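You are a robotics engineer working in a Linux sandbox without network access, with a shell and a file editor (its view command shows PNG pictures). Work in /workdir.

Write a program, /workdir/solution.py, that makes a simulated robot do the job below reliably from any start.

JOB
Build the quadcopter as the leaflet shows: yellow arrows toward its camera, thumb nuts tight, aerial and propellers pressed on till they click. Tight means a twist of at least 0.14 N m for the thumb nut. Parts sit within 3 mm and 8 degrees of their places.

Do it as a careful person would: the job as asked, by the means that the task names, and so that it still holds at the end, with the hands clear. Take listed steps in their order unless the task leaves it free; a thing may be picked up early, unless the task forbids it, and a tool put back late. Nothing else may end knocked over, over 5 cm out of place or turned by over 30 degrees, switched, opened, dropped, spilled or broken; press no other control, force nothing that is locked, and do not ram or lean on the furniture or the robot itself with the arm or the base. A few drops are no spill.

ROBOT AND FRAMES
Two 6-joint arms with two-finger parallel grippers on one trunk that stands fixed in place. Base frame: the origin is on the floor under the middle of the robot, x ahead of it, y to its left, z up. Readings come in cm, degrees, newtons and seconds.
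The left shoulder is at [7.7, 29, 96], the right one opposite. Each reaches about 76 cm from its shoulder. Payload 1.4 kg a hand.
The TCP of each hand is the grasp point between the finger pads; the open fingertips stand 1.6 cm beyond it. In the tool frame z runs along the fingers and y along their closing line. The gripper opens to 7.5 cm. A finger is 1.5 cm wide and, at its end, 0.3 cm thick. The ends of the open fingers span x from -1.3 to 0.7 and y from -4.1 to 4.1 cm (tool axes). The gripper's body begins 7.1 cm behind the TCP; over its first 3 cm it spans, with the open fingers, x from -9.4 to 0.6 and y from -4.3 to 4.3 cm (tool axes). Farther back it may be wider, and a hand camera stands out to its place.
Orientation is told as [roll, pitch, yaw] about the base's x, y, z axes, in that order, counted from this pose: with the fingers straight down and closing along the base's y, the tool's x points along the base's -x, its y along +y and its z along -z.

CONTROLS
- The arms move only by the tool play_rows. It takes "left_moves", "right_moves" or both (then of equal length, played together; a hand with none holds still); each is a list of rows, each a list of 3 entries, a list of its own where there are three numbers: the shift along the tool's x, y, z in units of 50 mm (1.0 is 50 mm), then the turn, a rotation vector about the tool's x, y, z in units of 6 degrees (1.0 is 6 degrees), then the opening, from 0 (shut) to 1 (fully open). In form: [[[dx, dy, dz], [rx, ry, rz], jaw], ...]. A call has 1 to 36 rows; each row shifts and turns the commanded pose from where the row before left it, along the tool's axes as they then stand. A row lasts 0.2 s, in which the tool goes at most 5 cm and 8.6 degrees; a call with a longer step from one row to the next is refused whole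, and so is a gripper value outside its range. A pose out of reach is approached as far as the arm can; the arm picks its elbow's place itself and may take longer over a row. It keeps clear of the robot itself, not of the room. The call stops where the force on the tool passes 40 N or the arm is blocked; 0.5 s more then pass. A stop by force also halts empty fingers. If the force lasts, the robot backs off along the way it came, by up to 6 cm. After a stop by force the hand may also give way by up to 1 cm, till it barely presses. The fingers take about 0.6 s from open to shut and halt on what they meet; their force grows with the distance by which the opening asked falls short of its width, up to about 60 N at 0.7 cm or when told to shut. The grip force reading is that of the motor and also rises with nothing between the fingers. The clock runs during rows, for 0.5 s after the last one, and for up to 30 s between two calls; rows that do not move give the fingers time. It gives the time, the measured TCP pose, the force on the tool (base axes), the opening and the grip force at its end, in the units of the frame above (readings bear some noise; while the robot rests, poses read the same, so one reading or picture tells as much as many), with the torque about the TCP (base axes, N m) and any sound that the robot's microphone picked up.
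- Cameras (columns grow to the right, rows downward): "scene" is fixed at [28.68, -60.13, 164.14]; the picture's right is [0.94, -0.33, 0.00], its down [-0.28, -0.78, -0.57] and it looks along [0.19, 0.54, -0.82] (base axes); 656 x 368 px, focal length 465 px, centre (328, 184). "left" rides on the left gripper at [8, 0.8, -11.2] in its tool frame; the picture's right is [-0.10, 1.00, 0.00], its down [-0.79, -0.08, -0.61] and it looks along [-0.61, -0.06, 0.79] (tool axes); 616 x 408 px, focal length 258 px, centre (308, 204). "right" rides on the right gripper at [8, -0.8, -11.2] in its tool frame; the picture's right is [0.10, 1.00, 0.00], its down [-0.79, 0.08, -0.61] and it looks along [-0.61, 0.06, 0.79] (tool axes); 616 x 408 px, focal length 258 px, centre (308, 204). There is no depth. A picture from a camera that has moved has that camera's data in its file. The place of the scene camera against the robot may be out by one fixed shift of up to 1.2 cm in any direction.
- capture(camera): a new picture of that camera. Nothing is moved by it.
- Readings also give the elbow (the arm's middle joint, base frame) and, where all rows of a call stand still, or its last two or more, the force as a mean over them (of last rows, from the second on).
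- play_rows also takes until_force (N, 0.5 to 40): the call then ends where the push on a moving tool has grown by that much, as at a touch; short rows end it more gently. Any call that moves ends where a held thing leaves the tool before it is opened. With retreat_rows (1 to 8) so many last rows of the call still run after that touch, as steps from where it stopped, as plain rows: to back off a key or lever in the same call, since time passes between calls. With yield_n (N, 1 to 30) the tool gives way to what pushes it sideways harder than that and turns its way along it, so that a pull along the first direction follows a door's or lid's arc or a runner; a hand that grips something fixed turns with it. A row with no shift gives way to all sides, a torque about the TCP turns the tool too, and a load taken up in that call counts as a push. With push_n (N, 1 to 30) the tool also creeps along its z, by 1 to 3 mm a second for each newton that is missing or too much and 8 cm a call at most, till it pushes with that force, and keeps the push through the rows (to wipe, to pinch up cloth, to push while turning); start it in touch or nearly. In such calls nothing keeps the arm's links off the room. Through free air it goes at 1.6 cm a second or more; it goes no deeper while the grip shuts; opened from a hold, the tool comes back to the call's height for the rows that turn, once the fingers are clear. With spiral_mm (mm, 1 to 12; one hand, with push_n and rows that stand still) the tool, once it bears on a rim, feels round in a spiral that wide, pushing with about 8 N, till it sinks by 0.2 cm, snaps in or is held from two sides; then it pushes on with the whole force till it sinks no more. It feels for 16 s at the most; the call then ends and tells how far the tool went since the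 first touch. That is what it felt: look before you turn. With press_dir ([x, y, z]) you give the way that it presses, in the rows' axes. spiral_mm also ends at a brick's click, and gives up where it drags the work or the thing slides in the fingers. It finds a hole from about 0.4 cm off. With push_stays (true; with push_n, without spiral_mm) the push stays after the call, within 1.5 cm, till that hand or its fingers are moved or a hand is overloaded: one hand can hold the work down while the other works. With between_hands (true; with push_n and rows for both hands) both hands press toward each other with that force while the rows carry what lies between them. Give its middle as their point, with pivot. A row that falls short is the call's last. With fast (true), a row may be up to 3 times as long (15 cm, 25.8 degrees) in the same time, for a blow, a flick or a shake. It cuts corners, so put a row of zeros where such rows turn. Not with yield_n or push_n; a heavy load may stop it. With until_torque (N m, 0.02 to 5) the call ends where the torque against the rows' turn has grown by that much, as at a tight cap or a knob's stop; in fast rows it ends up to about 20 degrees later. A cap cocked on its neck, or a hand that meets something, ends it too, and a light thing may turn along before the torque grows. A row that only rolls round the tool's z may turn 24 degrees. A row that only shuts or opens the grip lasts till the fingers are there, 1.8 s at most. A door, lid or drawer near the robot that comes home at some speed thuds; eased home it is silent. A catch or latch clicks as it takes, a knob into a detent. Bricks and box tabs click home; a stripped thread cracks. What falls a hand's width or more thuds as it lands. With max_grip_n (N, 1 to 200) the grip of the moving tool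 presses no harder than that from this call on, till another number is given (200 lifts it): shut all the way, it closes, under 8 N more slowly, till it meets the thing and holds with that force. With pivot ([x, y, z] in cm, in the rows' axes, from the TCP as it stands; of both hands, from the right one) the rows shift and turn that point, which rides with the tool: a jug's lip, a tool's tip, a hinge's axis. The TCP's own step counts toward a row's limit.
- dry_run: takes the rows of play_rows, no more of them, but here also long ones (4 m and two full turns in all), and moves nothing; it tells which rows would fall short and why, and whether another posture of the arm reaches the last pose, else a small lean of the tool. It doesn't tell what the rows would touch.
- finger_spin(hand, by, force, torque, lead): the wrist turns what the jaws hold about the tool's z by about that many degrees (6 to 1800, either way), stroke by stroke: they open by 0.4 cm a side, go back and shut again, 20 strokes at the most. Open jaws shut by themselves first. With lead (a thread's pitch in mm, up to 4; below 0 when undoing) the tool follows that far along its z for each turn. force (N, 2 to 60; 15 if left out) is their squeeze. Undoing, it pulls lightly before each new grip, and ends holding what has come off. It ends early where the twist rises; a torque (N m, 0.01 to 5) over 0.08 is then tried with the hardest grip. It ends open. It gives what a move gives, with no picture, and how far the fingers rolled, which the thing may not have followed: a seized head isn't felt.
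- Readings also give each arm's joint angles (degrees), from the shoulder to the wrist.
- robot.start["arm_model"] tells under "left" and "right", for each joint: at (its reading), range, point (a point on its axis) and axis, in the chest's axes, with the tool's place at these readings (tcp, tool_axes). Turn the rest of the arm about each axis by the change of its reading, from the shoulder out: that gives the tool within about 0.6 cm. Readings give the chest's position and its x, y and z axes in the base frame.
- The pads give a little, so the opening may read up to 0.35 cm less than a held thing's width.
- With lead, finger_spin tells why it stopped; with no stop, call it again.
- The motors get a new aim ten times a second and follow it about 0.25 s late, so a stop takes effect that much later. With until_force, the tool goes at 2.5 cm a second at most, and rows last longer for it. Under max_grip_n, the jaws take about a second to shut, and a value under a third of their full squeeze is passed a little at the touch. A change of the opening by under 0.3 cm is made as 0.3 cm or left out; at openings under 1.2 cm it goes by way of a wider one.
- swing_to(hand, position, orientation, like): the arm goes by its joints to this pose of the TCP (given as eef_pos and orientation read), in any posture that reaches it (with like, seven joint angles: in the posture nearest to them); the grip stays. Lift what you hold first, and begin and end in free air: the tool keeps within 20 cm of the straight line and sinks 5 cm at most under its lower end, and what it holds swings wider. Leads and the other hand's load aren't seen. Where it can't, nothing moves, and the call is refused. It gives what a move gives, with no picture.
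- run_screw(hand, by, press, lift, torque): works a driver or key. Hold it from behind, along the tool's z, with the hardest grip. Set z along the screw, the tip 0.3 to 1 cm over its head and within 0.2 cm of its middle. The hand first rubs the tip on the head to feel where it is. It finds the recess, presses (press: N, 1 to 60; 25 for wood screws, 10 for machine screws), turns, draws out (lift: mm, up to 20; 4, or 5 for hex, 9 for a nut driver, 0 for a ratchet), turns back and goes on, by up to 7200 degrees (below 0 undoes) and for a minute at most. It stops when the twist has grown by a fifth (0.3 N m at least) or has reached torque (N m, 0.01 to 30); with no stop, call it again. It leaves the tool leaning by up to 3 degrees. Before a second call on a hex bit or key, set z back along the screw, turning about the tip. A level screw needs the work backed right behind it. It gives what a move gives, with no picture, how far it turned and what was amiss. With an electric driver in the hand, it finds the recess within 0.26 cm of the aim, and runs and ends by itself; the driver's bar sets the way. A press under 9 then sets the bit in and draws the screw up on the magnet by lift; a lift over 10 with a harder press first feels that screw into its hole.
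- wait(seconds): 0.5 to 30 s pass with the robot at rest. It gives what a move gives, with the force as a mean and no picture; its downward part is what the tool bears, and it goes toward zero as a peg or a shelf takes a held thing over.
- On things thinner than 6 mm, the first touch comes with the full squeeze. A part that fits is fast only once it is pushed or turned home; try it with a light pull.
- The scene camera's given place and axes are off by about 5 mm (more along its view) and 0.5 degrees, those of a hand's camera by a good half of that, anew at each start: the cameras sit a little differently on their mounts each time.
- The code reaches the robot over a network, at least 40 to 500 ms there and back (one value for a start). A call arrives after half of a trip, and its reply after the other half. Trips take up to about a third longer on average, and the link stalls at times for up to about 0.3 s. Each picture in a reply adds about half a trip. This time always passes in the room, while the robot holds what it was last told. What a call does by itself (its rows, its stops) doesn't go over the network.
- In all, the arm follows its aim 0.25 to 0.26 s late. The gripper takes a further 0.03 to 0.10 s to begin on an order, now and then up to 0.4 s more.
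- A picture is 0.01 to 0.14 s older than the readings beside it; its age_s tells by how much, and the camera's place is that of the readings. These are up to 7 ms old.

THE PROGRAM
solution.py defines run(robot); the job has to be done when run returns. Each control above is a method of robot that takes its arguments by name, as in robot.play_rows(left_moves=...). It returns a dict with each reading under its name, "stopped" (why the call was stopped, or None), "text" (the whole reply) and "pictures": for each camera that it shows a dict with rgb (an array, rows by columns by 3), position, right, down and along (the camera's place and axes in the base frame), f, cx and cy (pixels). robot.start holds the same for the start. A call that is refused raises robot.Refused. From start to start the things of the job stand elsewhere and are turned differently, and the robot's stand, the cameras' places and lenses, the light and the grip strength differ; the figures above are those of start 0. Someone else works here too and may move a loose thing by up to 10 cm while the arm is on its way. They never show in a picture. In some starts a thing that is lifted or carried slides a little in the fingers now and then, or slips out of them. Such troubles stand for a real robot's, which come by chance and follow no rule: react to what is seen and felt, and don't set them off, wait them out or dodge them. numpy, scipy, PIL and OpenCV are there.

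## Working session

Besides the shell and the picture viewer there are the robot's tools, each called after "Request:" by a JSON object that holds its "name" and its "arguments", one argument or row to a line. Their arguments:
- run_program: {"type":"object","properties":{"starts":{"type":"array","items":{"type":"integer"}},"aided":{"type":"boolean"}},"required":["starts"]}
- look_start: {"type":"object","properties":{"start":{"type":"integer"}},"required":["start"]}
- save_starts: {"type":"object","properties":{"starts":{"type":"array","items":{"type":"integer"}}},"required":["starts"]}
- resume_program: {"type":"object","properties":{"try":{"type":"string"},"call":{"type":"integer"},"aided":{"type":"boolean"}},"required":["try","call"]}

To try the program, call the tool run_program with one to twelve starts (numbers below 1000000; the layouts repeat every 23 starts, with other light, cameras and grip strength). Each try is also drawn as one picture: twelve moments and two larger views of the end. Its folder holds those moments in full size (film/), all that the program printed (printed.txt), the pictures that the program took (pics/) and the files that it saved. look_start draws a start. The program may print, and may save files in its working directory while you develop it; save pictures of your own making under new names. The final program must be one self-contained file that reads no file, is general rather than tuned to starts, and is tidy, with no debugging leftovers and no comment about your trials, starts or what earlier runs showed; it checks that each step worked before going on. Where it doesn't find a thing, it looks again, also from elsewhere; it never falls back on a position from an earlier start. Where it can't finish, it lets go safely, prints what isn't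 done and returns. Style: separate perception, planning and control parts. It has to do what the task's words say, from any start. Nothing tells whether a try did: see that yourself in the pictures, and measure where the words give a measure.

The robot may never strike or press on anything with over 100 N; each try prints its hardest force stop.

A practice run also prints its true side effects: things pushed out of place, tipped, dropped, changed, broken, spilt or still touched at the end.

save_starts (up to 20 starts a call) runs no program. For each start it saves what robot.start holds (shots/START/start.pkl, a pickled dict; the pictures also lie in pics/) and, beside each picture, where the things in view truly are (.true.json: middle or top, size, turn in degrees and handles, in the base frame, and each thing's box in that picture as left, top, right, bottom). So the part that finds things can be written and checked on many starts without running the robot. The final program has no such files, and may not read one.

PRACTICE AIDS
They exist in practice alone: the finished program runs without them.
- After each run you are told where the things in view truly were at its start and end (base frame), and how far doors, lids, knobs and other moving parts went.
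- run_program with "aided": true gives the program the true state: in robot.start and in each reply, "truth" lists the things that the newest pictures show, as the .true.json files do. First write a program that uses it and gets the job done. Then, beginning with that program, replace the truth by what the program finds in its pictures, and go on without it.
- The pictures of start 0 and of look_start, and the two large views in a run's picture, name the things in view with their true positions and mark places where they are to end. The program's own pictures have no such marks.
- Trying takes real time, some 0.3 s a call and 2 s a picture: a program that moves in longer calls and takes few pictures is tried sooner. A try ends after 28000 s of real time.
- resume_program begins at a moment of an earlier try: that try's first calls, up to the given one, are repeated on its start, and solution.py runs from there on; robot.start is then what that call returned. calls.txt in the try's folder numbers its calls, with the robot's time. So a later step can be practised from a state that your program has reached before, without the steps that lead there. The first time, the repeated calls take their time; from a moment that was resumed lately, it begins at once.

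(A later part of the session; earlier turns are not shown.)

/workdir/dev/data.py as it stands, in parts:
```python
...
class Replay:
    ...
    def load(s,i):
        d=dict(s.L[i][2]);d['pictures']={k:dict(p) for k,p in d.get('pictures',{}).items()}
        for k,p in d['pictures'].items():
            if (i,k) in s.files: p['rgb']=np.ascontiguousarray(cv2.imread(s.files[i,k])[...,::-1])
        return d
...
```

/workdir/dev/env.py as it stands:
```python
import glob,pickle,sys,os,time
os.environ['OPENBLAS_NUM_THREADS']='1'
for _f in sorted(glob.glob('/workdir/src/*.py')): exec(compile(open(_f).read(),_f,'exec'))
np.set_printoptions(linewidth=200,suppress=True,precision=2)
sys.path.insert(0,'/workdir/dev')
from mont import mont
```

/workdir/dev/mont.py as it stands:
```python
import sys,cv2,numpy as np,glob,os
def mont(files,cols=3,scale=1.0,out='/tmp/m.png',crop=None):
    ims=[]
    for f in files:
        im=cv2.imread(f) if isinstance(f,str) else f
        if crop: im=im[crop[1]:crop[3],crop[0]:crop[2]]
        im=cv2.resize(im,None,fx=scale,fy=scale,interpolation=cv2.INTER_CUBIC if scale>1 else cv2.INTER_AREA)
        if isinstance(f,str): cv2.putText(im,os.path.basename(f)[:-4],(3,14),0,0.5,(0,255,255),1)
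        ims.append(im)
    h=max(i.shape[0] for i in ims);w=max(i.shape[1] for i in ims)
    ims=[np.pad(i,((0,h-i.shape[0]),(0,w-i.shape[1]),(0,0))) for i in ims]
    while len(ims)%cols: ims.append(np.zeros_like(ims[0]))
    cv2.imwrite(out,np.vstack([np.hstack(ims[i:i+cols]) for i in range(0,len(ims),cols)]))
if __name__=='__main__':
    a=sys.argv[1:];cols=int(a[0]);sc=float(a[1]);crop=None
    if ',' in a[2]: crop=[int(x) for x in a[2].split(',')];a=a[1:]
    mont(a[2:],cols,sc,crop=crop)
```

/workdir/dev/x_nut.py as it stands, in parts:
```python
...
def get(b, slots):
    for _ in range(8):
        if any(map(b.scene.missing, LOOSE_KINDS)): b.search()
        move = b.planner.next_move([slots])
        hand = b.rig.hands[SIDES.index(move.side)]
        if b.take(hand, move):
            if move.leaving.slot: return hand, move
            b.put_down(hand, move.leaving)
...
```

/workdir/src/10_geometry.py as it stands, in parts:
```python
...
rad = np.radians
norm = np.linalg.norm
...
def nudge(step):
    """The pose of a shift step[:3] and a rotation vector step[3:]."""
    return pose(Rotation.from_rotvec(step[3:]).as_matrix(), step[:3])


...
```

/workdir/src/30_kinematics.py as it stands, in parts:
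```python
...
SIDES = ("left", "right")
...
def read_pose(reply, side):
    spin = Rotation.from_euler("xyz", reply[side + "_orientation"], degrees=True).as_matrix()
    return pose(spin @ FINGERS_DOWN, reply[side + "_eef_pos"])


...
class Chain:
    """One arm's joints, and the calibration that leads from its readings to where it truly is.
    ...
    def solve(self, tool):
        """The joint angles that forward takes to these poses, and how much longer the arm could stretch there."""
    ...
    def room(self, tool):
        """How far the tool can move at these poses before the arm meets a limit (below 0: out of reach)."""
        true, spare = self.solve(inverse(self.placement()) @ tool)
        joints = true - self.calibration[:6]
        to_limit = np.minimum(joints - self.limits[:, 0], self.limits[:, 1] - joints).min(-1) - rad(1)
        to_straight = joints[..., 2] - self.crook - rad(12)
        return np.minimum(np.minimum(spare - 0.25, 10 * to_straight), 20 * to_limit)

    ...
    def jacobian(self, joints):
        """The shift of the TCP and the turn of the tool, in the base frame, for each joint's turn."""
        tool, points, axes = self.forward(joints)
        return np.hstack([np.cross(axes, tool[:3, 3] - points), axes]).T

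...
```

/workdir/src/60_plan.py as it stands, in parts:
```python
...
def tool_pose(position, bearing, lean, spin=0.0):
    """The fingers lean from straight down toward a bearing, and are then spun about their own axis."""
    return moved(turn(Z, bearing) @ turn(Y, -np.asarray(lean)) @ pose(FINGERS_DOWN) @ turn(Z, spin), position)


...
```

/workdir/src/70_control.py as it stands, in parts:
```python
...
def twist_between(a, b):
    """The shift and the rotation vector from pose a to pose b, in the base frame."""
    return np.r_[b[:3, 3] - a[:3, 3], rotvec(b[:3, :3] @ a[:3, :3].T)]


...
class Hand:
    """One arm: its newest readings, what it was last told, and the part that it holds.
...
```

```bash
cd /workdir; grep -v -e glide -e travel -e refit -e measure runs/013_start1/trace.txt | cut -c1-330 | sed 's/array//g' | head -75
```

```text
 892.2 #0 MOVE thumb nut right (42.6,-21.8,77.3) L24 b112 -> (51.2,-6.6,82.5) L25 b45 front left thumb nut cost 2.3
 915.7 #11 taken True w 1.97/2.10 [-0.6 -0.5 -0.8 0.4 0.5 0.1]
 932.8 #22 press 5 3 part [-0.5 -2.1 -2.2 -0.6 0.2 -0.1] F [-8. -3.2 1.9] 
 932.8 #24 TRUTH [{'name': 'thumb nut', 'centre': [52.5, -6.0, 81.6], 'size': [2.1, 2.1, 1.2], 'yaw': -52.0, 'tilt': 0, 'foot_top_z': [81.0, 82.2]}] part [-0.5 -0.2 8.6 0.1 -0.8 0. ]
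 936.4 #25 press 6 3 part [-0.2 -1.1 -0.9 -0.3 0.1 0.4] F [-1.5 -1.3 4.5] 
 936.4 #27 TRUTH [{'name': 'thumb nut', 'centre': [52.5, -6.0, 81.6], 'size': [2.1, 2.1, 1.2], 'yaw': -82.0, 'tilt': 0, 'foot_top_z': [81.0, 82.2]}] part [ -0.5 -0.4 8.1 1.1 -0.9 -29.8]
 942.5 #32 STROKE 0 height 0.81 right 15 (52.0,-7.5,82.7) L60 b105 [{'name': 'thumb nut', 'centre': [52.5, -6.0, 81.6], 'size': [2.1, 2.1, 1.2], 'yaw': -82.0, 'tilt': 0, 'foot_top_z': [81.0, 82.2]}]
 953.8 #36 shut w 1.97 grip 11.1 F [-1.7 0. 0.6] M [ 0.03 0.04 -0.04] Mtool 0.047 Mpost -0.064 lag [ 0.2 -0.36 -1.02 1.09 -0.3 -1.02]
 958.1 #37 turned w 1.97 grip 10.8 F [-2.6 -2.2 1.7] M [ 0. 0. -0.01] Mtool 0.005 Mpost 0.021 lag [-0.02 -0.21 -0.09 -1.19 -0.53 -0.43]
 958.1 #37 miss [-0.4 0.4 -0.5 -2. 1.3 0.3]
 961.1 #41 STROKE 1 height 0.78 right 15 (52.0,-7.3,82.5) L60 b105 [{'name': 'thumb nut', 'centre': [52.6, -5.9, 81.5], 'size': [2.1, 2.1, 1.2], 'yaw': 171.0, 'tilt': 0, 'foot_top_z': [80.9, 82.1]}]
 973.2 #44 shut w 2.00 grip 10.0 F [-2.5 1.2 -1.1] M [ 0. -0.07 0.01] Mtool -0.063 Mpost -0.016 lag [ 0.1 -0.09 -0.35 0.86 -0.01 -0.97]
 977.5 #45 turned w 1.97 grip 9.0 F [-0.7 -1.1 1.5] M [0. 0.06 0.03] Mtool -0.016 Mpost 0.044 lag [-0.02 -0.15 -0.17 -0.26 -0.52 -0.6 ]
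 977.5 #45 miss [-0.4 -0.1 -1.7 -1. 0.6 -0.1]
 980.4 #49 STROKE 2 height 0.74 right 15 (52.0,-7.4,82.5) L60 b105 [{'name': 'thumb nut', 'centre': [52.6, -5.9, 81.5], 'size': [2.1, 2.1, 1.2], 'yaw': 75.0, 'tilt': 0, 'foot_top_z': [80.9, 82.1]}]
 995.5 #54 shut w 2.03 grip 12.9 F [ 2.1 -0.3 0.1] M [-0.07 0.05 0. ] Mtool 0.057 Mpost 0.025 lag [ 0.16 -0.18 -0.77 1.11 -0.21 -0.74]
 999.8 #55 turned w 2.03 grip 13.4 F [-1.8 -1.3 1. ] M [0.1 0.04 0.01] Mtool 0.080 Mpost 0.026 lag [ 0.23 0.22 -0.43 -1.21 0.39 -0.78]
 999.8 #55 miss [-0.7 -0.5 -2.4 -1.1 1.6 0.3]
1002.9 #59 STROKE 3 height 0.71 right 15 (52.0,-7.4,82.4) L60 b105 [{'name': 'thumb nut', 'centre': [52.5, -5.9, 81.5], 'size': [2.1, 2.1, 1.2], 'yaw': -31.0, 'tilt': 0, 'foot_top_z': [80.9, 82.1]}]
1016.4 #63 shut w 2.00 grip 8.6 F [-2.6 0.2 0.2] M [ 0.06 -0.06 0. ] Mtool -0.063 Mpost -0.031 lag [ 0.15 -0.37 -0.49 0.6 -0.06 -0.71]
1020.7 #64 turned w 2.00 grip 8.5 F [-2.2 -1.4 1.9] M [0.01 0. 0.03] Mtool -0.006 Mpost 0.047 lag [-0. -0.2 0.35 -0.18 -0.22 -0.24]
1020.7 #64 miss [-0.5 -0.2 2.4 -0.5 -0.1 -0. ]
1024.2 #68 STROKE 4 height 0.70 right 15 (52.0,-7.4,82.4) L60 b105 [{'name': 'thumb nut', 'centre': [52.5, -5.9, 81.5], 'size': [2.1, 2.1, 1.2], 'yaw': -133.0, 'tilt': 0, 'foot_top_z': [80.9, 82.1]}]
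1037.8 #72 shut w 2.00 grip 8.7 F [-2.7 0.7 -0.4] M [ 0.08 -0.01 0.02] Mtool -0.036 Mpost -0.011 lag [ 0.17 -0.97 -0.03 0.68 -0.11 -0.6 ]
1042.2 #73 turned w 2.00 grip 7.9 F [-2.9 -1.7 2.5] M [0.04 0.04 0.02] Mtool 0.024 Mpost 0.037 lag [ 0.06 -0.27 0.29 -0.74 -0.44 -0.23]
1042.2 #73 miss [ 0.3 -1. -0.2 -1.2 0.6 0. ]
1045.7 #77 STROKE 5 height 0.66 right 15 (52.0,-7.4,82.4) L60 b105 [{'name': 'thumb nut', 'centre': [52.5, -5.9, 81.5], 'size': [2.1, 2.1, 1.2], 'yaw': 134.0, 'tilt': 0, 'foot_top_z': [80.9, 82.1]}]
1060.5 #82 shut w 2.03 grip 11.5 F [-3.9 0.3 0.7] M [ 0.05 -0.04 0. ] Mtool -0.045 Mpost -0.044 lag [ 0.11 -0.23 -0.39 1.18 -0.14 -0.78]
1064.8 #83 turned w 2.06 grip 12.9 F [-2.2 -1.5 2. ] M [0.18 0.07 0.09] Mtool 0.106 Mpost 0.107 lag [-0.11 -0.28 0.25 -1.21 -0.45 -0.86]
1064.8 #83 miss [-0.8 -0.8 -2.9 -1.7 1.4 -0. ]
1067.9 #87 STROKE 6 height 0.64 right 15 (52.0,-7.4,82.4) L60 b105 [{'name': 'thumb nut', 'centre': [52.5, -5.9, 81.4], 'size': [2.1, 2.1, 1.2], 'yaw': 29.0, 'tilt': 0, 'foot_top_z': [80.8, 82.0]}]
1081.5 #91 shut w 2.00 grip 7.9 F [-2.7 -0.1 0.3] M [ 0. 0.03 -0.04] Mtool 0.045 Mpost -0.073 lag [ 0.11 -0.1 -1.03 1.37 -0.18 -1.18]
1085.9 #92 turned w 2.00 grip 9.1 F [-5. -2.3 2.2] M [0.07 0. 0.01] Mtool 0.055 Mpost 0.033 lag [-0.19 0.06 0.47 -1.35 -1.17 -0.38]
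1085.9 #92 miss [ 1.4 -0.3 -0.6 -2.6 1. -0.1]
1089.8 #96 STROKE 7 height 0.61 right 15 (52.0,-7.4,82.3) L60 b105 [{'name': 'thumb nut', 'centre': [52.5, -5.9, 81.4], 'size': [2.1, 2.1, 1.2], 'yaw': -72.0, 'tilt': 0, 'foot_top_z': [80.8, 82.0]}]
1102.1 #99 shut w 2.00 grip 10.4 F [-2.5 0.4 0.6] M [ 0. -0.01 -0.04] Mtool 0.012 Mpost -0.067 lag [ 0.15 -0.55 0.4 0.43 0. -0.86]
1106.5 #100 turned w 2.00 grip 10.5 F [-2.5 -2.8 1.4] M [0.07 0.03 0.01] Mtool 0.055 Mpost 0.048 lag [-0.04 -0.39 0.71 -1.27 -0.27 -0.52]
1106.5 #100 miss [-1.7 -0.3 -0.5 -0.9 0.8 0. ]
1109.4 #104 STROKE 8 height 0.59 right 15 (52.0,-7.4,82.3) L60 b105 [{'name': 'thumb nut', 'centre': [52.5, -5.9, 81.4], 'size': [2.1, 2.1, 1.2], 'yaw': -173.0, 'tilt': 0, 'foot_top_z': [80.8, 82.0]}]
1124.2 #109 shut w 2.00 grip 10.8 F [-2.1 1. 0.3] M [ 0.01 0.03 -0.04] Mtool 0.043 Mpost -0.061 lag [ 0.1 -0.87 0.68 0.04 -0.04 -0.82]
1128.6 #110 turned w 2.00 grip 10.7 F [-3.6 -1.7 3.1] M [0.07 0.04 0.02] Mtool 0.050 Mpost 0.036 lag [-0.04 0.12 0.55 -1.04 -0.78 -0.17]
1128.6 #110 miss [ 0.8 -0.8 2.6 -1.5 0.4 -0. ]
1132.0 #114 STROKE 9 height 0.57 right 15 (52.0,-7.5,82.5) L60 b105 [{'name': 'thumb nut', 'centre': [52.5, -5.9, 81.4], 'size': [2.1, 2.1, 1.2], 'yaw': 77.0, 'tilt': 0, 'foot_top_z': [80.8, 82.0]}]
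1146.9 #119 shut w 2.00 grip 11.7 F [3.3 0.6 0.4] M [-0.02 0.01 0.02] Mtool 0.003 Mpost 0.067 lag [ 0.02 -0.79 -0.21 0.97 -0.26 -1.36]
1151.2 #120 turned w 1.97 grip 9.8 F [-3.8 -1.8 2.7] M [-0.02 0.01 0.05] Mtool -0.043 Mpost 0.075 lag [-0.08 0.16 0.21 -0.46 -0.4 0.13]
1151.2 #120 miss [-0.9 -0.1 1.5 -1.5 0.6 0.6]
1154.5 #124 STROKE 10 height 0.55 right 15 (52.0,-7.5,82.4) L60 b105 [{'name': 'thumb nut', 'centre': [52.5, -5.9, 81.3], 'size': [2.1, 2.1, 1.2], 'yaw': -11.0, 'tilt': 0, 'foot_top_z': [80.7, 81.9]}]
1168.1 #128 shut w 2.00 grip 10.1 F [-3.5 0. 0.5] M [ 0.09 -0.05 -0.02] Mtool -0.052 Mpost -0.065 lag [ 0.1 -0.71 0.37 0.31 -0.09 -1.18]
1172.5 #129 turned w 2.00 grip 10.7 F [-3.7 -1.2 1.2] M [0.14 0.04 0.08] Mtool 0.078 Mpost 0.100 lag [-0.01 -0.42 0.54 -1.17 0.11 -0.46]
1172.5 #129 miss [-0.8 0.7 -2.9 -1.3 1.4 0.5]
1175.6 #133 STROKE 11 height 0.53 right 15 (52.0,-7.5,82.4) L60 b105 [{'name': 'thumb nut', 'centre': [52.5, -5.9, 81.3], 'size': [2.1, 2.1, 1.2], 'yaw': -106.0, 'tilt': 0, 'foot_top_z': [80.7, 81.9]}]
1187.9 #136 shut w 2.06 grip 13.9 F [-2.6 0.2 -0.8] M [0.04 0.03 0.03] Mtool 0.001 Mpost -0.001 lag [ 0.02 -0.39 -0.15 0.91 -0.08 -0.9 ]
1192.2 #137 turned w 2.03 grip 13.8 F [ 0.1 -1.5 0.4] M [ 0.15 -0.06 0.06] Mtool 0.097 Mpost 0.083 lag [ 0.1 -0.62 0.37 -0.03 0.7 -0.76]
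1192.2 #137 miss [-1.7 1.2 -4.7 -0.4 1. 0.7]
1195.1 #141 STROKE 12 height 0.51 right 15 (52.0,-7.5,82.4) L60 b105 [{'name': 'thumb nut', 'centre': [52.4, -5.9, 81.3], 'size': [2.1, 2.1, 1.2], 'yaw': 149.0, 'tilt': 0, 'foot_top_z': [80.7, 81.9]}]
1208.6 #145 shut w 1.97 grip 15.4 F [-0.7 0.4 -0.3] M [0.07 0. 0.01] Mtool -0.021 Mpost 0.002 lag [ 0.03 -1.13 0.41 0.25 -0.15 -0.48]
1212.9 #146 turned w 1.97 grip 14.5 F [ 0.5 -0.2 -0.1] M [-0.01 0.06 0.03] Mtool -0.023 Mpost 0.033 lag [ 0.13 -0.43 0.13 0.48 0.58 -0.17]
1212.9 #146 miss [-2.1 0.3 -1.9 -0.1 0.2 0.8]
1216.0 #150 STROKE 13 height 0.50 right 15 (52.0,-7.5,82.4) L60 b105 [{'name': 'thumb nut', 'centre': [52.4, -5.9, 81.3], 'size': [2.1, 2.1, 1.2], 'yaw': 47.0, 'tilt': 0, 'foot_top_z': [80.7, 81.9]}]
1230.8 #155 shut w 2.00 grip 11.3 F [-2.8 -0.1 0.8] M [ 0.08 -0.02 0.02] Mtool -0.045 Mpost -0.014 lag [ 0.13 -0.31 -0.19 0.74 0.31 -1.48]
1235.1 #156 turned w 1.97 grip 10.9 F [-1.3 -0.4 0.2] M [0.06 0.04 0.06] Mtool 0.021 Mpost 0.066 lag [ 0.14 -0.62 0.44 -0.43 0.39 -0.52]
1235.1 #156 miss [-1. 0.3 -0.7 -0.2 0.5 0.3]
1238.0 #160 STROKE 14 height 0.46 right 15 (52.0,-7.5,82.3) L60 b105 [{'name': 'thumb nut', 'centre': [52.5, -5.9, 81.3], 'size': [2.1, 2.1, 1.2], 'yaw': -49.0, 'tilt': 0, 'foot_top_z': [80.7, 81.9]}]
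1253.1 #165 shut w 2.03 grip 12.3 F [ 0.6 0.9 -0.4] M [0. 0.01 0.02] Mtool -0.002 Mpost 0.030 lag [ 0.22 -0.26 -0.57 1.07 -0.22 -1.18]
1257.5 #166 turned w 2.03 grip 12.6 F [-0.9 -0.5 -1. ] M [0.03 0.02 0.06] Mtool -0.005 Mpost 0.068 lag [ 0.09 -0.54 0.43 -0.67 0.38 -0.68]
1257.5 #166 miss [-2.1 0.7 -2.8 -0.6 1.1 0.5]
1260.3 #170 STROKE 15 height 0.44 right 15 (52.0,-7.5,82.3) L60 b105 [{'name': 'thumb nut', 'centre': [52.5, -6.0, 81.2], 'size': [2.1, 2.1, 1.2], 'yaw': -153.0, 'tilt': 0, 'foot_top_z': [80.6, 81.8]}]
1275.3 #175 shut w 2.00 grip 9.3 F [ 2.2 -0.4 0.7] M [-0.03 0.06 0.03] Mtool 0.043 Mpost 0.053 lag [ 0.18 -0.16 -0.58 1.57 0.29 -1.42]
1279.6 #176 turned w 2.00 grip 8.5 F [ 0.4 -1.4 0.4] M [0.02 0.07 0.04] Mtool -0.004 Mpost 0.061 lag [ 0.13 -0.57 0.38 -0.49 0.27 -0.71]
1279.6 #176 miss [-1.4 -0.4 -3.4 -0.7 1. 0.3]
1282.4 #180 STROKE 16 height 0.44 right 15 (52.0,-7.5,82.3) L60 b105 [{'name': 'thumb nut', 'centre': [52.5, -6.0, 81.2], 'size': [2.1, 2.1, 1.2], 'yaw': 106.0, 'tilt': 0, 'foot_top_z': [80.6, 81.8]}]
1297.2 #185 shut w 2.00 grip 11.4 F [-1.3 -0.4 0. ] M [0.05 0. 0.01] Mtool -0.016 Mpost -0.007 lag [ 0.1 -0.33 -0.43 0.87 -0.21 -0.91]
1301.5 #186 turned w 2.00 grip 11.4 F [-1.5 -0.3 0.2] M [0.1 0.02 0. ] Mtool 0.085 Mpost 0.005 lag [ 0.04 -0.25 0.29 -1.09 0.05 -0.61]
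1301.5 #186 miss [-1.4 0.2 -2.6 -1.2 1.2 0.3]
1304.7 #190 STROKE 17 height 0.40 right 15 (52.0,-7.5,82.3) L60 b105 [{'name': 'thumb nut', 'centre': [52.5, -5.9, 81.2], 'size': [2.1, 2.1, 1.2], 'yaw': 7.0, 'tilt': 0, 'foot_top_z': [80.6, 81.8]}]
```

```bash
cd /workdir && grep -v -e glide -e travel -e refit -e measure runs/013_start1/trace.txt | sed 's/array//g' | tail -n +76 | grep -v -e " shut " -e " miss " | sed -E "s/'name': //; s/'size': \[[^]]*\], //; s/'centre': //; s/ lag .*//" | cut -c1-260; sed -n '/1304.7 #190/,/#199/p' runs/013_start1/trace.txt | cut -c1-150 | head -12
```

```text
1322.7 #195 turned w 2.00 grip 13.0 F [-1.6 -1. -0.4] M [ 0.08 -0.06 0.04] Mtool 0.048 Mpost 0.056
1325.5 #199 STROKE 18 height 0.38 right 15 (52.0,-7.5,82.3) L60 b105 [{'thumb nut', [52.5, -5.9, 81.2], 'yaw': -99.0, 'tilt': 0, 'foot_top_z': [80.6, 81.8]}]
1344.8 #205 turned w 2.00 grip 10.3 F [-2.1 -1.7 2.3] M [0. 0.04 0.03] Mtool -0.016 Mpost 0.052
1347.8 #209 STROKE 19 height 0.37 right 15 (51.8,-7.5,82.3) L60 b98 [{'thumb nut', [52.5, -5.9, 81.1], 'yaw': 170.0, 'tilt': 0, 'foot_top_z': [80.5, 81.7]}]
1365.4 #214 turned w 1.97 grip 13.1 F [-2.4 -2.6 2.1] M [0.14 0. 0.05] Mtool 0.095 Mpost 0.089
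1368.4 #218 STROKE 20 height 0.35 right 15 (51.8,-7.5,82.2) L60 b98 [{'thumb nut', [52.5, -5.9, 81.1], 'yaw': 68.0, 'tilt': 0, 'foot_top_z': [80.5, 81.7]}]
1387.5 #224 turned w 2.03 grip 12.1 F [-0.7 -1.1 1.3] M [ 0.04 0.12 -0.02] Mtool 0.031 Mpost -0.002
1390.5 #228 STROKE 21 height 0.35 right 15 (51.8,-7.5,82.2) L60 b98 [{'thumb nut', [52.5, -5.9, 81.1], 'yaw': -33.0, 'tilt': 0, 'foot_top_z': [80.5, 81.7]}]
1406.8 #232 turned w 2.00 grip 9.6 F [-0.7 -1.3 0.2] M [0.05 0. 0.09] Mtool -0.004 Mpost 0.110
1409.9 #236 STROKE 22 height 0.33 right 15 (51.8,-7.5,82.2) L60 b98 [{'thumb nut', [52.5, -5.9, 81.1], 'yaw': -107.0, 'tilt': 0, 'foot_top_z': [80.5, 81.7]}]
1426.2 #240 turned w 2.00 grip 9.3 F [-0.3 -1.3 0.5] M [0.03 0. 0.09] Mtool -0.020 Mpost 0.106
1429.3 #244 STROKE 23 height 0.31 right 15 (51.8,-7.5,82.2) L60 b98 [{'thumb nut', [52.5, -5.9, 81.1], 'yaw': -111.0, 'tilt': 0, 'foot_top_z': [80.5, 81.7]}]
1447.1 #249 turned w 1.97 grip 11.0 F [ 0.9 -0.6 0.7] M [0.04 0.04 0.07] Mtool -0.006 Mpost 0.074
1450.2 #253 STROKE 24 height 0.32 right 15 (51.8,-7.5,82.2) L60 b98 [{'thumb nut', [52.5, -5.9, 81.1], 'yaw': -115.0, 'tilt': 0, 'foot_top_z': [80.5, 81.7]}]
1468.3 #258 turned w 1.97 grip 10.6 F [ 0. -1.5 0.4] M [0.04 0.06 0.11] Mtool -0.030 Mpost 0.126
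1471.2 #262 STROKE 25 height 0.30 right 15 (51.8,-7.5,82.2) L60 b98 [{'thumb nut', [52.5, -5.9, 81.1], 'yaw': -116.0, 'tilt': 0, 'foot_top_z': [80.5, 81.7]}]
1487.6 #266 turned w 1.97 grip 10.0 F [-0.1 -1.9 -0.7] M [ 0. -0.01 0.05] Mtool -0.024 Mpost 0.073
1493.0 #269 MOVE green propeller right (53.3,-18.6,77.3) L27 b-81 -> (37.4,-13.8,77.8) L-45 b143 spot cost 11.9
1509.3 #278 taken True w 1.39/1.57 [-2.2 0.3 -1.1 -0.6 -3.1 -2.4]
1528.7 #286 MOVE green propeller right (38.0,-14.3,77.0) L-1 b53 -> (45.2,-12.6,81.0) L-0 b45 front left green propeller cost 1.7
1544.8 #296 taken True w 1.48/1.57 [-0.8 -0.4 0.7 0.3 -1. 0. ]
1562.3 #305 press 5 3 part [-0.2 -0.1 -2.3 0.2 0.1 0. ] F [-5.3 -1.7 2.7] 
1565.0 #306 press 9 3 part [-1.3 0.3 -2.2 0.3 -0.2 0.1] F [1.6 0.6 3.6] 
1567.7 #307 press 9 3 part [-2.8 0.2 -2.3 0.3 0. -0.1] F [-5.6 -2.3 1.6] 
1570.4 #308 press 9 3 part [-3.5 -0.3 -2.2 -0. 0.4 -0.1] F [-2.2 -1.4 1.5] 
1580.1 #316 press 5 3 part [-0.2 0.7 -2.1 0. 0.3 0.3] F [0.4 0.9 3.2] 
1582.9 #317 press 9 3 part [-1.5 0.2 -2. 0.2 0.2 0.1] F [-2.4 -2.2 3. ] 
1585.6 #318 press 9 3 part [-2.9 0.8 -2.5 -0. 0.5 0.3] F [-8.5 -4.4 2.5] 
1588.3 #319 press 9 3 part [-3.7 0.2 -2.3 0.1 0.2 0.2] F [-3.7 -2. 2.4] 
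1598.1 #327 press 5 3 part [-0.4 0.5 -2.3 -0.1 0.2 0.1] F [-4.1 -2.5 2. ] 
1600.8 #328 press 9 3 part [-1.2 0.3 -2.5 -0. 0.1 0.1] F [-2.9 -0.9 2.2] 
1603.5 #329 press 9 3 part [-3.1 1.1 -2.8 -0.1 0.5 0.1] F [-7.8 -4.9 2.8] 
1606.3 #330 press 9 3 part [-3.2 0. -2.8 0. 0.5 -0.1] F [-3.7 -1.7 2.2] 
1608.7 #332 engaged False
1610.6 #333 press 5 2 part [-0.6 0.1 -3.3 -0.1 0. -0.1] F [-0.5 0.3 -0.8] 
1610.6 #333 part [-0.6 0.1 9.5 -0.1 0. -0.1] room 5.2 [ 26.07 51.67 65.41 61.35 89.54 -20.17]
1612.5 #334 press 5 5 part [ 0. 0.2 -3.7 0.4 -0. -0.1] F [1.9 0.7 4.2] 
1612.5 #334 part [ 0. 0.2 5.7 0.4 -0. -0.1] room 5.3 [ 26.06 53.22 66.04 60.14 89.08 -20.17]
1614.5 #335 press 5 8 part [-0.4 1.2 -1.2 0.5 0.1 0.3] F [-1.5 -1. 8. ] 
1614.5 #335 part [-0.4 1.2 4.5 0.5 0.1 0.3] room 5.5 [ 26.18 54.77 66.91 59.05 89.1 -20.14]
1616.4 #336 press 5 11 part [-0.3 1.1 -0.8 0.5 0.1 0.2] F [ 0.7 0. 11.1] 
1616.4 #336 part [-0.3 1.1 3.7 0.5 0.1 0.2] room 5.6 [ 26.15 55.75 67.48 58.22 88.88 -19.99]
1618.3 #337 press 5 14 part [-0.4 1.3 -0.5 0.4 0.3 0.2] F [-0.6 -1.1 12.9] 
1618.3 #337 part [-0.4 1.3 3.2 0.4 0.3 0.2] room 5.7 [ 26.18 56.71 68.02 57.46 88.66 -20. ]
1620.2 #338 press 5 18 part [-0.7 1.1 -0.6 0.5 0.1 0.2] F [-0.5 -0.8 16.2] 
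1620.2 #338 part [-0.7 1.1 2.6 0.5 0.1 0.2] room 5.9 [ 26.18 57.11 68.86 56.35 88.36 -20. ]
1622.2 #339 !! heard: snap
1622.2 #339 press 5 22 part [-0.6 1.4 -1.9 0.3 0.4 0.2] F [ 0. 1. 21.3] 
1622.2 #339 part [-0.6 1.4 0.8 0.3 0.4 0.2] room 5.9 [ 26.18 59.2 69.32 55.62 88.07 -20.01]
1624.1 #340 press 5 26 part [-0.6 0.7 -0.7 0.5 0.1 0.1] F [-0.7 0.3 23.9] 
1624.1 #340 part [-0.6 0.7 0. 0.5 0.1 0.1] room 6.2 [ 26.06 59.7 70.31 54.27 87.77 -20.01]
1625.9 #341 press 4 0.0 part [-0.1 0.9 4. 0.1 -0.3 0.3] F [0.2 0.5 1.1] 
1631.7 #348 PUSHED [ 0.1 -0. 4.8 2.5 1.9 -0.1] []
1631.7 #348 MOVE aerial left (67.9,33.6,77.8) L33 b-12 -> (55.9,-2.6,88.8) L-40 b90 aerial cost 6.3
1646.1 #355 !! stops so far: 1, the hardest at 40 N
1647.8 #356 !! stops so far: 1, the hardest at 40 N
1649.4 #357 !! stops so far: 1, the hardest at 40 N
1650.9 #358 !! stops so far: 1, the hardest at 40 N
1652.8 #359 !! stops so far: 1, the hardest at 40 N
1654.5 #360 !! stops so far: 1, the hardest at 40 N
1654.5 #361 taken True w 3.68/3.80 [-6.2 1.8 -3. -0.9 -2. -0. ]
1661.1 #362 !! stops so far: 1, the hardest at 40 N
1662.6 #363 !! stops so far: 1, the hardest at 40 N
1665.6 #366 !! stops so far: 1, the hardest at 40 N
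1668.5 #369 !! stops so far: 1, the hardest at 40 N
1669.8 #370 !! stops so far: 1, the hardest at 40 N
1671.8 #371 !! stops so far: 1, the hardest at 40 N
1671.8 #371 press 5 3 part [-0.2 1.5 -9.6 0.9 0.3 0. ] F [10. -2.8 1.5] 
1671.8 #371 engaged True
1673.7 #372 !! stops so far: 1, the hardest at 40 N
1673.7 #372 press 5 2 part [-0.3 0.8 -0.3 -0.1 -0. -0.2] F [ 3. -1.1 1.6] 
1673.7 #372 part [-0.3 0.8 1.1 -0.1 -0. -0.2] room 3.3 [ 19.43 62.13 54.87 40.74 46.23 119.14]
1675.6 #373 !! stops so far: 1, the hardest at 40 N
1675.6 #373 press 5 5 part [-0.5 1.1 -2. 0.2 -0. -0.4] F [ 2.4 -0.1 5. ] 
1675.6 #373 part [-0.5 1.1 -0.9 0.2 -0. -0.4] room 3.4 [ 19.55 63.57 55.6 42.23 48.84 119.08]
1677.5 #374 !! stops so far: 1, the hardest at 40 N
1677.5 #374 press 5 8 part [-1.1 1.3 -1.5 -0.1 0.1 -0.2] F [0.2 0. 6.8] 
1677.5 #374 part [-1.1 1.3 -2.5 -0.1 0.1 -0.2] room 3.6 [ 19.55 64.72 56.56 43.43 50.97 119.03]
1679.5 #375 !! stops so far: 1, the hardest at 40 N
1679.5 #375 press 5 11 part [-2.4 1. -2.2 0.1 0.3 -0.3] F [ 1.6 -0.4 11.6] 
1679.5 #375 part [-2.4 1. -4.7 0.1 0.3 -0.3] room 3.7 [ 19.55 66.62 57.24 44.7 53.58 118.97]
1681.5 #376 !! heard: snap
1681.5 #376 !! stops so far: 1, the hardest at 40 N
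1681.5 #376 press 5 14 part [-2.9 1.5 -2.6 -0. 0.7 -0.2] F [ 0.9 0.1 15.2] 
1681.5 #376 part [-2.9 1.5 -7.3 -0. 0.7 -0.2] room 3.8 [ 19.55 68.27 58.18 45.87 55.95 118.92]
1683.9 #377 !! stops so far: 2, the hardest at 40 N
1683.9 #377 part [-1.7 -2.1 0.1 -1.5 -0.3 -0.6] room 3.3 [ 19.33 61.06 55.01 38.84 43.67 117.76]
1686.2 #378 !! left hand out of reach, approached as far as the arm can: row 4 (row 4: joint 6 at its end (1 is at the shoulder); short by 1.1 cm and 2.0 degrees)
1686.2 #378 !! stops so far: 3, the hardest at 40 N
1686.2 #378 part [-1.7 -2.3 -0.1 -1.2 -0.4 -1.1] room 3.1 [ 19.38 61.68 53.6 40.19 43.76 116.92]
1688.7 #379 !! left hand out of reach, approached as far as the arm can: row 5 (row 5: joint 6 at its end (1 is at the shoulder); short by 1.9 cm and 4.0 degrees)
1688.7 #379 !! stops so far: 4, the hardest at 40 N
1688.7 #379 part [-2. -1.2 -0.2 -0.7 -0.5 0.4] room 3.7 [ 19.58 59.65 57.4 36.99 44.88 118.97]
1691.5 #380 !! left hand out of reach, approached as far as the arm can: row 9 (row 9: joint 6 at its end (1 is at the shoulder); short by 1.3 cm and 2.0 degrees)
1691.5 #380 !! stops so far: 4, the hardest at 40 N
1691.5 #380 press 4 0.0 part [-3.6 1.5 -6.2 1.1 0.4 -0.5] F [-4.1 1. 11.1] 
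1694.0 #383 !! stops so far: 4, the hardest at 40 N
1695.3 #384 !! stops so far: 5, the hardest at 40 N
1697.4 #385 !! stops so far: 5, the hardest at 40 N
1697.4 #387 PUSHED [ 6.3 1.7 0.6 1.4 -6.6 -1.8] [{'satellite aerial', [56.7, -2.9, 85.5], 'yaw': 105.0, 'tilt': 0, 'foot_top_z': [82.1, 88.9]}]
1304.7 #190 measure [0.49] [-0. -0. -0.4 -0. 0. 0. ] fix [ 2.9 0.1 -0.7 0.1 0.5 -0.6] [ 0.8 0.4 -1.5 -0.5 -0.6 0.2]
1304.7 #190 STROKE 17 height 0.40 right 15 (52.0,-7.5,82.3) L60 b105 [{'name': 'thumb nut', 'centre': [52.5, -5.9, 81.2], 'size': [2.1, 2.1, 1.2], 'ya
1312.8 #191 glide [ 15.8 -13.8 3.7 3.3 0.7 104.9] miss [ 0.3 0.4 -0.2 0. -0.3 -0.3] F [-2. 0.7 0.3] 
1314.7 #192 glide [ -0.3 -0.4 -17.8 -0. 0.3 0.3] miss [ 0.5 0.3 -1.5 -0. -0.1 -0.2] F [-0.7 -0.8 0.1] 
1316.1 #193 glide [-0.5 -0.3 1.5 0. 0.1 0.2] miss [-0.3 -0.1 -0.7 -0.1 0.3 0.3] F [-2.4 0.2 0.5] 
1318.3 #194 shut w 2.00 grip 12.6 F [ 0.8 0.3 -0.1] M [ 0.01 0.03 -0.01] Mtool 0.028 Mpost 0.001 lag [ 0.06 -0.52 0.29 0.42 -0.36 -1.15]
1322.7 #195 turned w 2.00 grip 13.0 F [-1.6 -1. -0.4] M [ 0.08 -0.06 0.04] Mtool 0.048 Mpost 0.056 lag [ 0.12 -0.43 0.79 -1.18 0.23 -0.67]
1322.7 #195 miss [-1.1 0.6 -1.4 -0.9 1.1 0.5]
1325.5 #197 glide [ 0. 0. 18. -0. -0. 0.] miss [ 1.1 -0.4 -1.4 -0.8 0.7 0.3] F [-1.6 -1.8 -1. ] 
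1325.5 #199 measure [0.51] [-0. 0.1 -0.3 -0.1 0. 0. ] fix [ 2.6 0.5 -0.6 0.1 0.5 -0.5] [ 0.3 -0.2 -1. -0.3 -0.7 0.2]
```

```bash
cd /workdir && sed -n '/1631.7 #348 MOVE/,/#362/p' runs/013_start1/trace.txt | grep -v "stops so" | cut -c1-170; python3 - <<'E'
import pickle
L=pickle.load(open('runs/013_start1/log.pkl','rb'))
print({k:v for k,v in L[339][2].items() if k not in('truth','text') and not k.startswith('left') and not k.startswith('right')})
for i in (354,355,376,377,378,384): print(i,len(L[i][1].get('left_moves',[])),L[i][2]['stopped'],[l for l in L[i][2]['text'].splitlines() if not l.startswith(('right','chest','truth','left_elbow','left j'))])
T={}
for n,k,d in L[-60:]:
    for t in d.get('truth',[]): T[t['name'],round(t['centre'][0]),round(t['centre'][1])]=t
for t in T.values():
    if abs(t['centre'][1]+3)<12 and t['centre'][2]>77: print(t)
E
```

```text
1631.7 #348 MOVE aerial left (67.9,33.6,77.8) L33 b-12 -> (55.9,-2.6,88.8) L-40 b90 aerial cost 6.3
1639.3 #349 travel left True [-3.3 1.5 -8.9 -0. 1.1 -0.2] other (44.1,-40.0,95.6) L14 b-1
1639.3 #350 refit aerial 0.25 [ 3.1 0.6 -0.6 0.1 1.9 0.1]
1641.4 #351 glide [ 7.2 -1.1 -3.5 0.2 0.8 0.3] miss [ 3.1 0.4 11.3 -0.2 -1.4 0.1] F [-11.1 -0.5 0.3] 
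1641.4 #352 refit aerial 0.09 [-0.2 0.1 0.1 -0.1 0.1 0.1]
1643.5 #353 glide [ -3.2 -0.4 -13.1 0.1 1.6 -0. ] miss [-3.5 -1.5 -4.4 0.2 0.7 -0.2] F [-11.3 -0.3 1.6] 
1644.9 #354 glide [ 3.5 1.5 4.4 -0.2 -0.7 0.2] miss [ -8.1 0.4 -11.3 0.1 2.1 0.1] F [-21. -1.1 1.9] 
1646.1 #355 !! stopped in row 2 (left hand): the force on the tool passed its limit at 40 N (the readings are from after the stop); the commanded pose is now the measured
1646.1 #355 glide [ 8.1 -0.4 -1.7 -0.1 -2.1 -0.1] miss [-14.2 -0.4 -10.9 0. 3.8 0. ] F [ 9.2 0.5 -2.2] stopped in row 2 (left hand): the force on the tool passed its limi
1647.8 #356 glide [14.2 0.4 9.9 -0. -3.8 -0. ] miss [ 5.2 -0.8 9.8 -0.2 -1.3 -0.1] F [ 9.8 0.2 -1.4] 
1649.4 #357 glide [-5.2 0.8 -9.8 0.2 1.3 0.1] miss [ 5. -0.1 6.8 0.2 -1.3 0.1] F [ 1.4 -0.3 0.3] 
1650.9 #358 glide [-5. 0.1 -6.8 -0.2 1.3 -0.1] miss [ 0.4 -0.8 -0.1 0.2 -0.1 0.1] F [ 0.8 -0.1 -0.5] 
1654.5 #360 glide [ 0. 0. 30. -0. -0. -0.] miss [-16.9 -0.3 -22. 0. 4.3 0.1] F [-27.7 0.1 -0.2] 
1654.5 #361 taken True w 3.68/3.80 [-6.2 1.8 -3. -0.9 -2. -0. ]
{'stopped': None, 'clock': 1622.2, 'chest position': [-0.04, 0.01, 96.01], 'chest axes': [[1.0, 0.0, 0.0003], [0.0, 1.0, -0.0001], [-0.0003, 0.0001, 1.0]], 'heard': 'snap', 'pictures': {}}
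354 2 None ['clock: 1644.9', 'left_eef_pos: [68.59, 33.67, 78.61]', 'left_orientation: [13.2, -30.6, -18.9]', 'left_ft_force: [-21.0, -1.1, 1.9]', 'left_moment: [-0.15, 0.1, -0.02]', 'left_width: 5.48', 'left_gripper_force: 0.0', 'left_joint angles: [-1.5, 78.9, 0.0, 25.0, 43.1, 92.3, -17.5]']
355 3 stopped in row 2 (left hand): the force on the tool passed its limit at 40 N (the readings are from after the stop); the commanded pose is now the measured one ['clock: 1646.1', 'left_eef_pos: [67.98, 33.59, 77.3]', 'left_orientation: [12.5, -29.0, -18.6]', 'left_ft_force: [9.2, 0.5, -2.2]', 'left_moment: [0.03, 0.06, 0.04]', 'left_width: 5.51', 'left_gripper_force: 0.0', 'left_joint angles: [-1.5, 80.0, 0.0, 25.1, 43.6, 92.4, -17.5]', 'stops so far: 1, the hardest at 40 N', 'stopped in row 2 (left hand): the force on the tool passed its limit at 40 N (the readings are from after the stop); the commanded pose is now the measured one']
376 5 None ['clock: 1681.5', 'left_eef_pos: [56.25, -3.07, 88.99]', 'left_orientation: [-4.7, 49.6, 86.2]', 'left_ft_force: [0.9, 0.1, 15.2]', 'left_mean force: [0.93, -0.17, 15.84]', 'left_moment: [0.09, 0.03, 0.06]', 'left_width: 3.65', 'left_gripper_force: 54.8', 'left_joint angles: [19.4, 61.8, 0.0, 54.0, 40.6, 44.9, 117.6]', 'heard: snap', 'stops so far: 1, the hardest at 40 N']
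377 5 stopped in row 5 (left hand): the arm was blocked; the commanded pose is now the measured one ['clock: 1683.9', 'left_eef_pos: [56.23, -3.22, 89.73]', 'left_orientation: [-6.4, 51.0, 84.5]', 'left_ft_force: [-7.4, 1.9, -0.6]', 'left_mean force: [-0.29, -0.32, 18.1]', 'left_moment: [-0.04, -0.07, -0.04]', 'left_width: 3.65', 'left_gripper_force: 55.0', 'left_joint angles: [19.3, 61.1, 0.0, 55.0, 38.9, 43.6, 117.7]', 'stops so far: 2, the hardest at 40 N', 'stopped in row 5 (left hand): the arm was blocked; the commanded pose is now the measured one']
378 8 stopped in row 5 (left hand): the arm was blocked; the commanded pose is now the measured one ['clock: 1686.2', 'left_eef_pos: [56.22, -3.28, 89.71]', 'left_orientation: [-6.6, 50.7, 83.8]', 'left_ft_force: [-10.3, 2.5, -1.0]', 'left_moment: [-0.33, -0.1, 0.0]', 'left_width: 3.65', 'left_gripper_force: 55.0', 'left_joint angles: [19.4, 61.6, 0.0, 53.7, 40.2, 43.8, 116.9]', 'left hand out of reach, approached as far as the arm can: row 4 (row 4: joint 6 at its end (1 is at the shoulder); short by 1.1 cm and 2.0 degrees)', 'stops so far: 3, the hardest at 40 N', 'stopped in row 5 (left hand): the arm was blocked; the commanded pose is now the measured one']
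384 1 stopped in row 1 (left hand): the force on the tool passed its limit at 40 N (the readings are from after the stop); the commanded pose is now the measured one ['clock: 1695.3', 'left_eef_pos: [55.24, -2.14, 84.24]', 'left_orientation: [2.2, 44.1, 91.6]', 'left_ft_force: [-9.1, 2.6, 2.1]', 'left_mean force: [-0.81, 1.03, 10.31]', 'left_moment: [-0.07, -0.03, -0.04]', 'left_width: 4.35', 'left_gripper_force: 0.1', 'left_joint angles: [19.4, 65.6, 0.0, 53.6, 44.3, 48.5, 116.4]', 'stops so far: 5, the hardest at 40 N', 'stopped in row 1 (left hand): the force on the tool passed its limit at 40 N (the readings are from after the stop); the commanded pose is now the measured one']
{'name': 'motor arm', 'centre': [49.9, -8.6, 77.7], 'size': [13.3, 3.2, 5.4], 'yaw': -134.0, 'tilt': 0, 'foot_top_z': [75.0, 80.4]}
{'name': 'motor arm', 'centre': [49.8, 2.6, 77.7], 'size': [13.3, 3.2, 5.4], 'yaw': 136.0, 'tilt': 0, 'foot_top_z': [75.0, 80.4]}
{'name': 'motor arm', 'centre': [61.2, 2.5, 77.7], 'size': [13.3, 3.2, 5.4], 'yaw': 44.0, 'tilt': 0, 'foot_top_z': [75.0, 80.4]}
{'name': 'motor arm', 'centre': [61.0, -8.6, 77.7], 'size': [13.3, 3.2, 5.4], 'yaw': -46.0, 'tilt': 0, 'foot_top_z': [75.0, 80.4]}
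{'name': 'power board', 'centre': [55.5, -3.0, 78.5], 'size': [8.2, 8.2, 1.7], 'yaw': -91.0, 'tilt': 0, 'foot_top_z': [77.7, 79.4]}
{'name': 'spacer', 'centre': [52.6, 0.1, 79.1], 'size': [1.3, 1.3, 2.2], 'yaw': 71.0, 'tilt': 0, 'foot_top_z': [78.0, 80.2]}
{'name': 'spacer', 'centre': [58.5, 0.0, 79.1], 'size': [1.3, 1.3, 2.2], 'yaw': 63.0, 'tilt': 0, 'foot_top_z': [78.0, 80.2]}
{'name': 'spacer', 'centre': [52.5, -5.9, 79.1], 'size': [1.3, 1.3, 2.2], 'yaw': 135.0, 'tilt': 0, 'foot_top_z': [78.0, 80.2]}
{'name': 'spacer', 'centre': [58.4, -6.0, 79.1], 'size': [1.3, 1.3, 2.2], 'yaw': -152.0, 'tilt': 0, 'foot_top_z': [78.0, 80.2]}
{'name': 'controller deck', 'centre': [55.5, -2.9, 81.6], 'size': [8.2, 8.2, 2.9], 'yaw': -90.0, 'tilt': 0, 'foot_top_z': [80.2, 83.1]}
{'name': 'thumb nut', 'centre': [52.5, -5.9, 81.1], 'size': [2.1, 2.1, 1.2], 'yaw': -116.0, 'tilt': 0, 'foot_top_z': [80.5, 81.7]}
{'name': 'satellite aerial', 'centre': [56.7, -2.9, 85.5], 'size': [3.8, 3.8, 6.8], 'yaw': 105.0, 'tilt': 0, 'foot_top_z': [82.1, 88.9]}
{'name': 'motor arm', 'centre': [61.2, 2.6, 77.7], 'size': [13.3, 3.2, 5.4], 'yaw': 44.0, 'tilt': 0, 'foot_top_z': [75.0, 80.4]}
```

```bash
cd /workdir && cat > /tmp/g.py <<'E'
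exec(open('/workdir/dev/env.py').read());exec(open('/workdir/dev/data.py').read())
L=pickle.load(open('/workdir/runs/013_start1/log.pkl','rb'));P=pickle.load(open('/workdir/runs/012_start1/points.pkl','rb'))[521]
ch={k:Chain(P['start'],k) for k in SIDES}
cmd={k:h[1] for k,h in zip(SIDES,P['hands'])};prev=None
for i,(n,kw,d) in enumerate(L):
    if n!='play_rows': continue
    for k in SIDES:
        if k+'_moves' not in kw: continue
        hist=[]
        for row in kw.get(k+'_moves',[]): cmd[k]=cmd[k]@nudge(np.r_[np.array(row[0])*5,np.array(row[1])*rad(6)]);hist.append(cmd[k])
        if i in (338,339,340,375,376,377,378,379,380):
            T=read_pose(d if not d['stopped'] else prev,k)
            print(i,[ '%.1f/%.0f'%(norm(twist_between(T,c)[:3]),57.3*norm(twist_between(T,c)[3:])) for c in hist],np.degrees(ch[k].solve(cmd[k])[0]-ch[k].solve(T)[0]),d['stopped'] and d['stopped'][:40],d.get(k+'_mean force'))
        if d['stopped'] or 'out of reach' in d['text']: cmd[k]=read_pose(d,k)
    prev=d
c=ch['right'];c.calibration[:]=0
for pos,b,l,sp in (((45.2,-12.6,81),45,0,0),((63.9,-11.4,81),-45,45,0),((63.9,-11.4,81),20,35,0),((63.9,5.4,81),45,45,0),((63.9,5.4,81),30,50,0),((56,-3,88),30,20,0),((68.9,5.4,81),30,55,0)):
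    T=tool_pose(pos,rad(b),rad(l));q=c.solve(T)[0];J=c.jacobian(q);C=J/Hand.STIFFNESS@J.T;K=np.linalg.inv(C)
    print(pos,b,l,'room %.1f'%c.room(T),np.degrees(q),'pure force 22N:',C@[0,0,-22,0,0,0]*[1,1,1,57,57,57],'| pure shift:',(K[:,2]*-22/K[2,2]),'dz %.1f'%(22/K[2,2]))
E
python3 /tmp/g.py
```

```text
338 ['4.0/3', '4.3/3', '4.6/3', '4.6/3', '4.6/3'] [ 0.38  3.63  4.01 -4.36 -0.44 -0.1 ] None [-0.82, -0.52, 16.4]
339 ['5.6/4', '5.9/5', '6.2/5', '6.2/5', '6.2/5'] [ 0.3   5.07  5.18 -5.53 -0.87 -0.19] None [0.73, -0.19, 22.44]
340 ['6.4/5', '6.7/5', '7.0/5', '7.0/5', '7.0/5'] [ 0.29  6.09  5.08 -5.91 -1.13 -0.18] None [-0.82, -0.67, 24.0]
375 ['8.0/13', '8.8/14', '9.7/16', '9.7/16', '9.7/16'] [0.12 5.04 3.29 4.15 8.55 1.38] None [3.62, -0.23, 11.99]
376 ['10.7/17', '11.5/19', '12.3/20', '12.3/20', '12.3/20'] [ 0.2   6.32  4.3   5.31 11.12  1.25] None [0.93, -0.17, 15.84]
377 ['13.7/23', '14.6/24', '15.4/25', '15.4/25', '15.4/25'] [ 0.2   7.57  5.72  6.92 14.28  1.18] stopped in row 5 (left hand): the arm wa [-0.29, -0.32, 18.1]
378 ['4.3/8', '8.7/15', '13.0/23', '17.4/30', '18.2/32', '19.0/33', '19.0/33', '19.0/33'] [ 0.22 10.15  4.62 12.14 18.59  1.01] stopped in row 5 (left hand): the arm wa None
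379 ['4.0/7', '7.9/14', '11.9/21', '15.8/28', '19.8/35', '20.5/36', '21.3/38', '21.3/38', '21.3/38'] [ 0.17 10.33  7.01 12.82 21.67  1.77] stopped in row 6 (left hand): the arm wa None
380 ['3.8/6', '8.3/13', '12.7/21', '17.1/28', '21.5/36', '18.1/30', '14.7/24', '11.2/18', '7.7/12', '4.1/6', '0.6/2'] [-0.23  0.24  1.57 -2.45 -0.98  1.91] None None
(45.2, -12.6, 81) 45 0 room 5.5 [ 25.87  52.13  68.17  59.69  90.   -19.13] pure force 22N: [-1.31 -0.05 -6.12 -0.26  4.68  0.  ] | pure shift: [ -32.77  -15.91  -22.    377.25 -849.85   52.69] dz 4.9
(63.9, -11.4, 81) -45 45 room -2.1 [ 25.51  82.6   13.76  65.19 131.8   63.41] pure force 22N: [ -6.51  -0.28 -13.18  -0.38  22.13   3.07] | pure shift: [ -144.76   -90.17   -22.    1424.73 -3559.53  2488.81] dz 0.0
(63.9, -11.4, 81) 20 35 room 2.2 [17.58 64.27 49.21 31.55 88.61 -1.99] pure force 22N: [ -9.46  -3.08 -15.16  -8.5   26.11  -0.15] | pure shift: [  -67.63   -21.21   -22.     596.59 -1844.92   -32.21] dz 4.7
(63.9, 5.4, 81) 45 45 room -2.1 [ 29.49  84.34  13.76  37.97  79.1  -11.1 ] pure force 22N: [ -8.84  -5.7  -19.7  -17.61  28.06  -1.45] | pure shift: [ -194.5   -106.6    -22.    2508.31 -4068.93  -717.  ] dz 0.0
(63.9, 5.4, 81) 30 50 room 0.9 [31.69 73.62 38.42 17.97 91.3   1.09] pure force 22N: [ -9.96  -6.08 -21.78 -18.9   30.88   0.18] | pure shift: [  -67.16   -41.7    -22.    1035.28 -1705.09    34.62] dz 6.1
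(56, -3, 88) 30 20 room -2.1 [28.33 72.42 13.76 73.83 89.43 -1.57] pure force 22N: [ -4.11  -2.24 -10.35  -8.53  15.71  -0.02] | pure shift: [  -61.15   -32.89   -22.     837.87 -1550.23    -8.13] dz 0.0
(68.9, 5.4, 81) 30 55 room -2.1 [29.26 87.43 13.76 23.82 89.39 -0.42] pure force 22N: [ -9.85  -5.56 -24.4  -19.09  33.92  -0.09] | pure shift: [ -427.03  -239.23   -22.    4365.12 -7744.87   -85.18] dz 0.0
```

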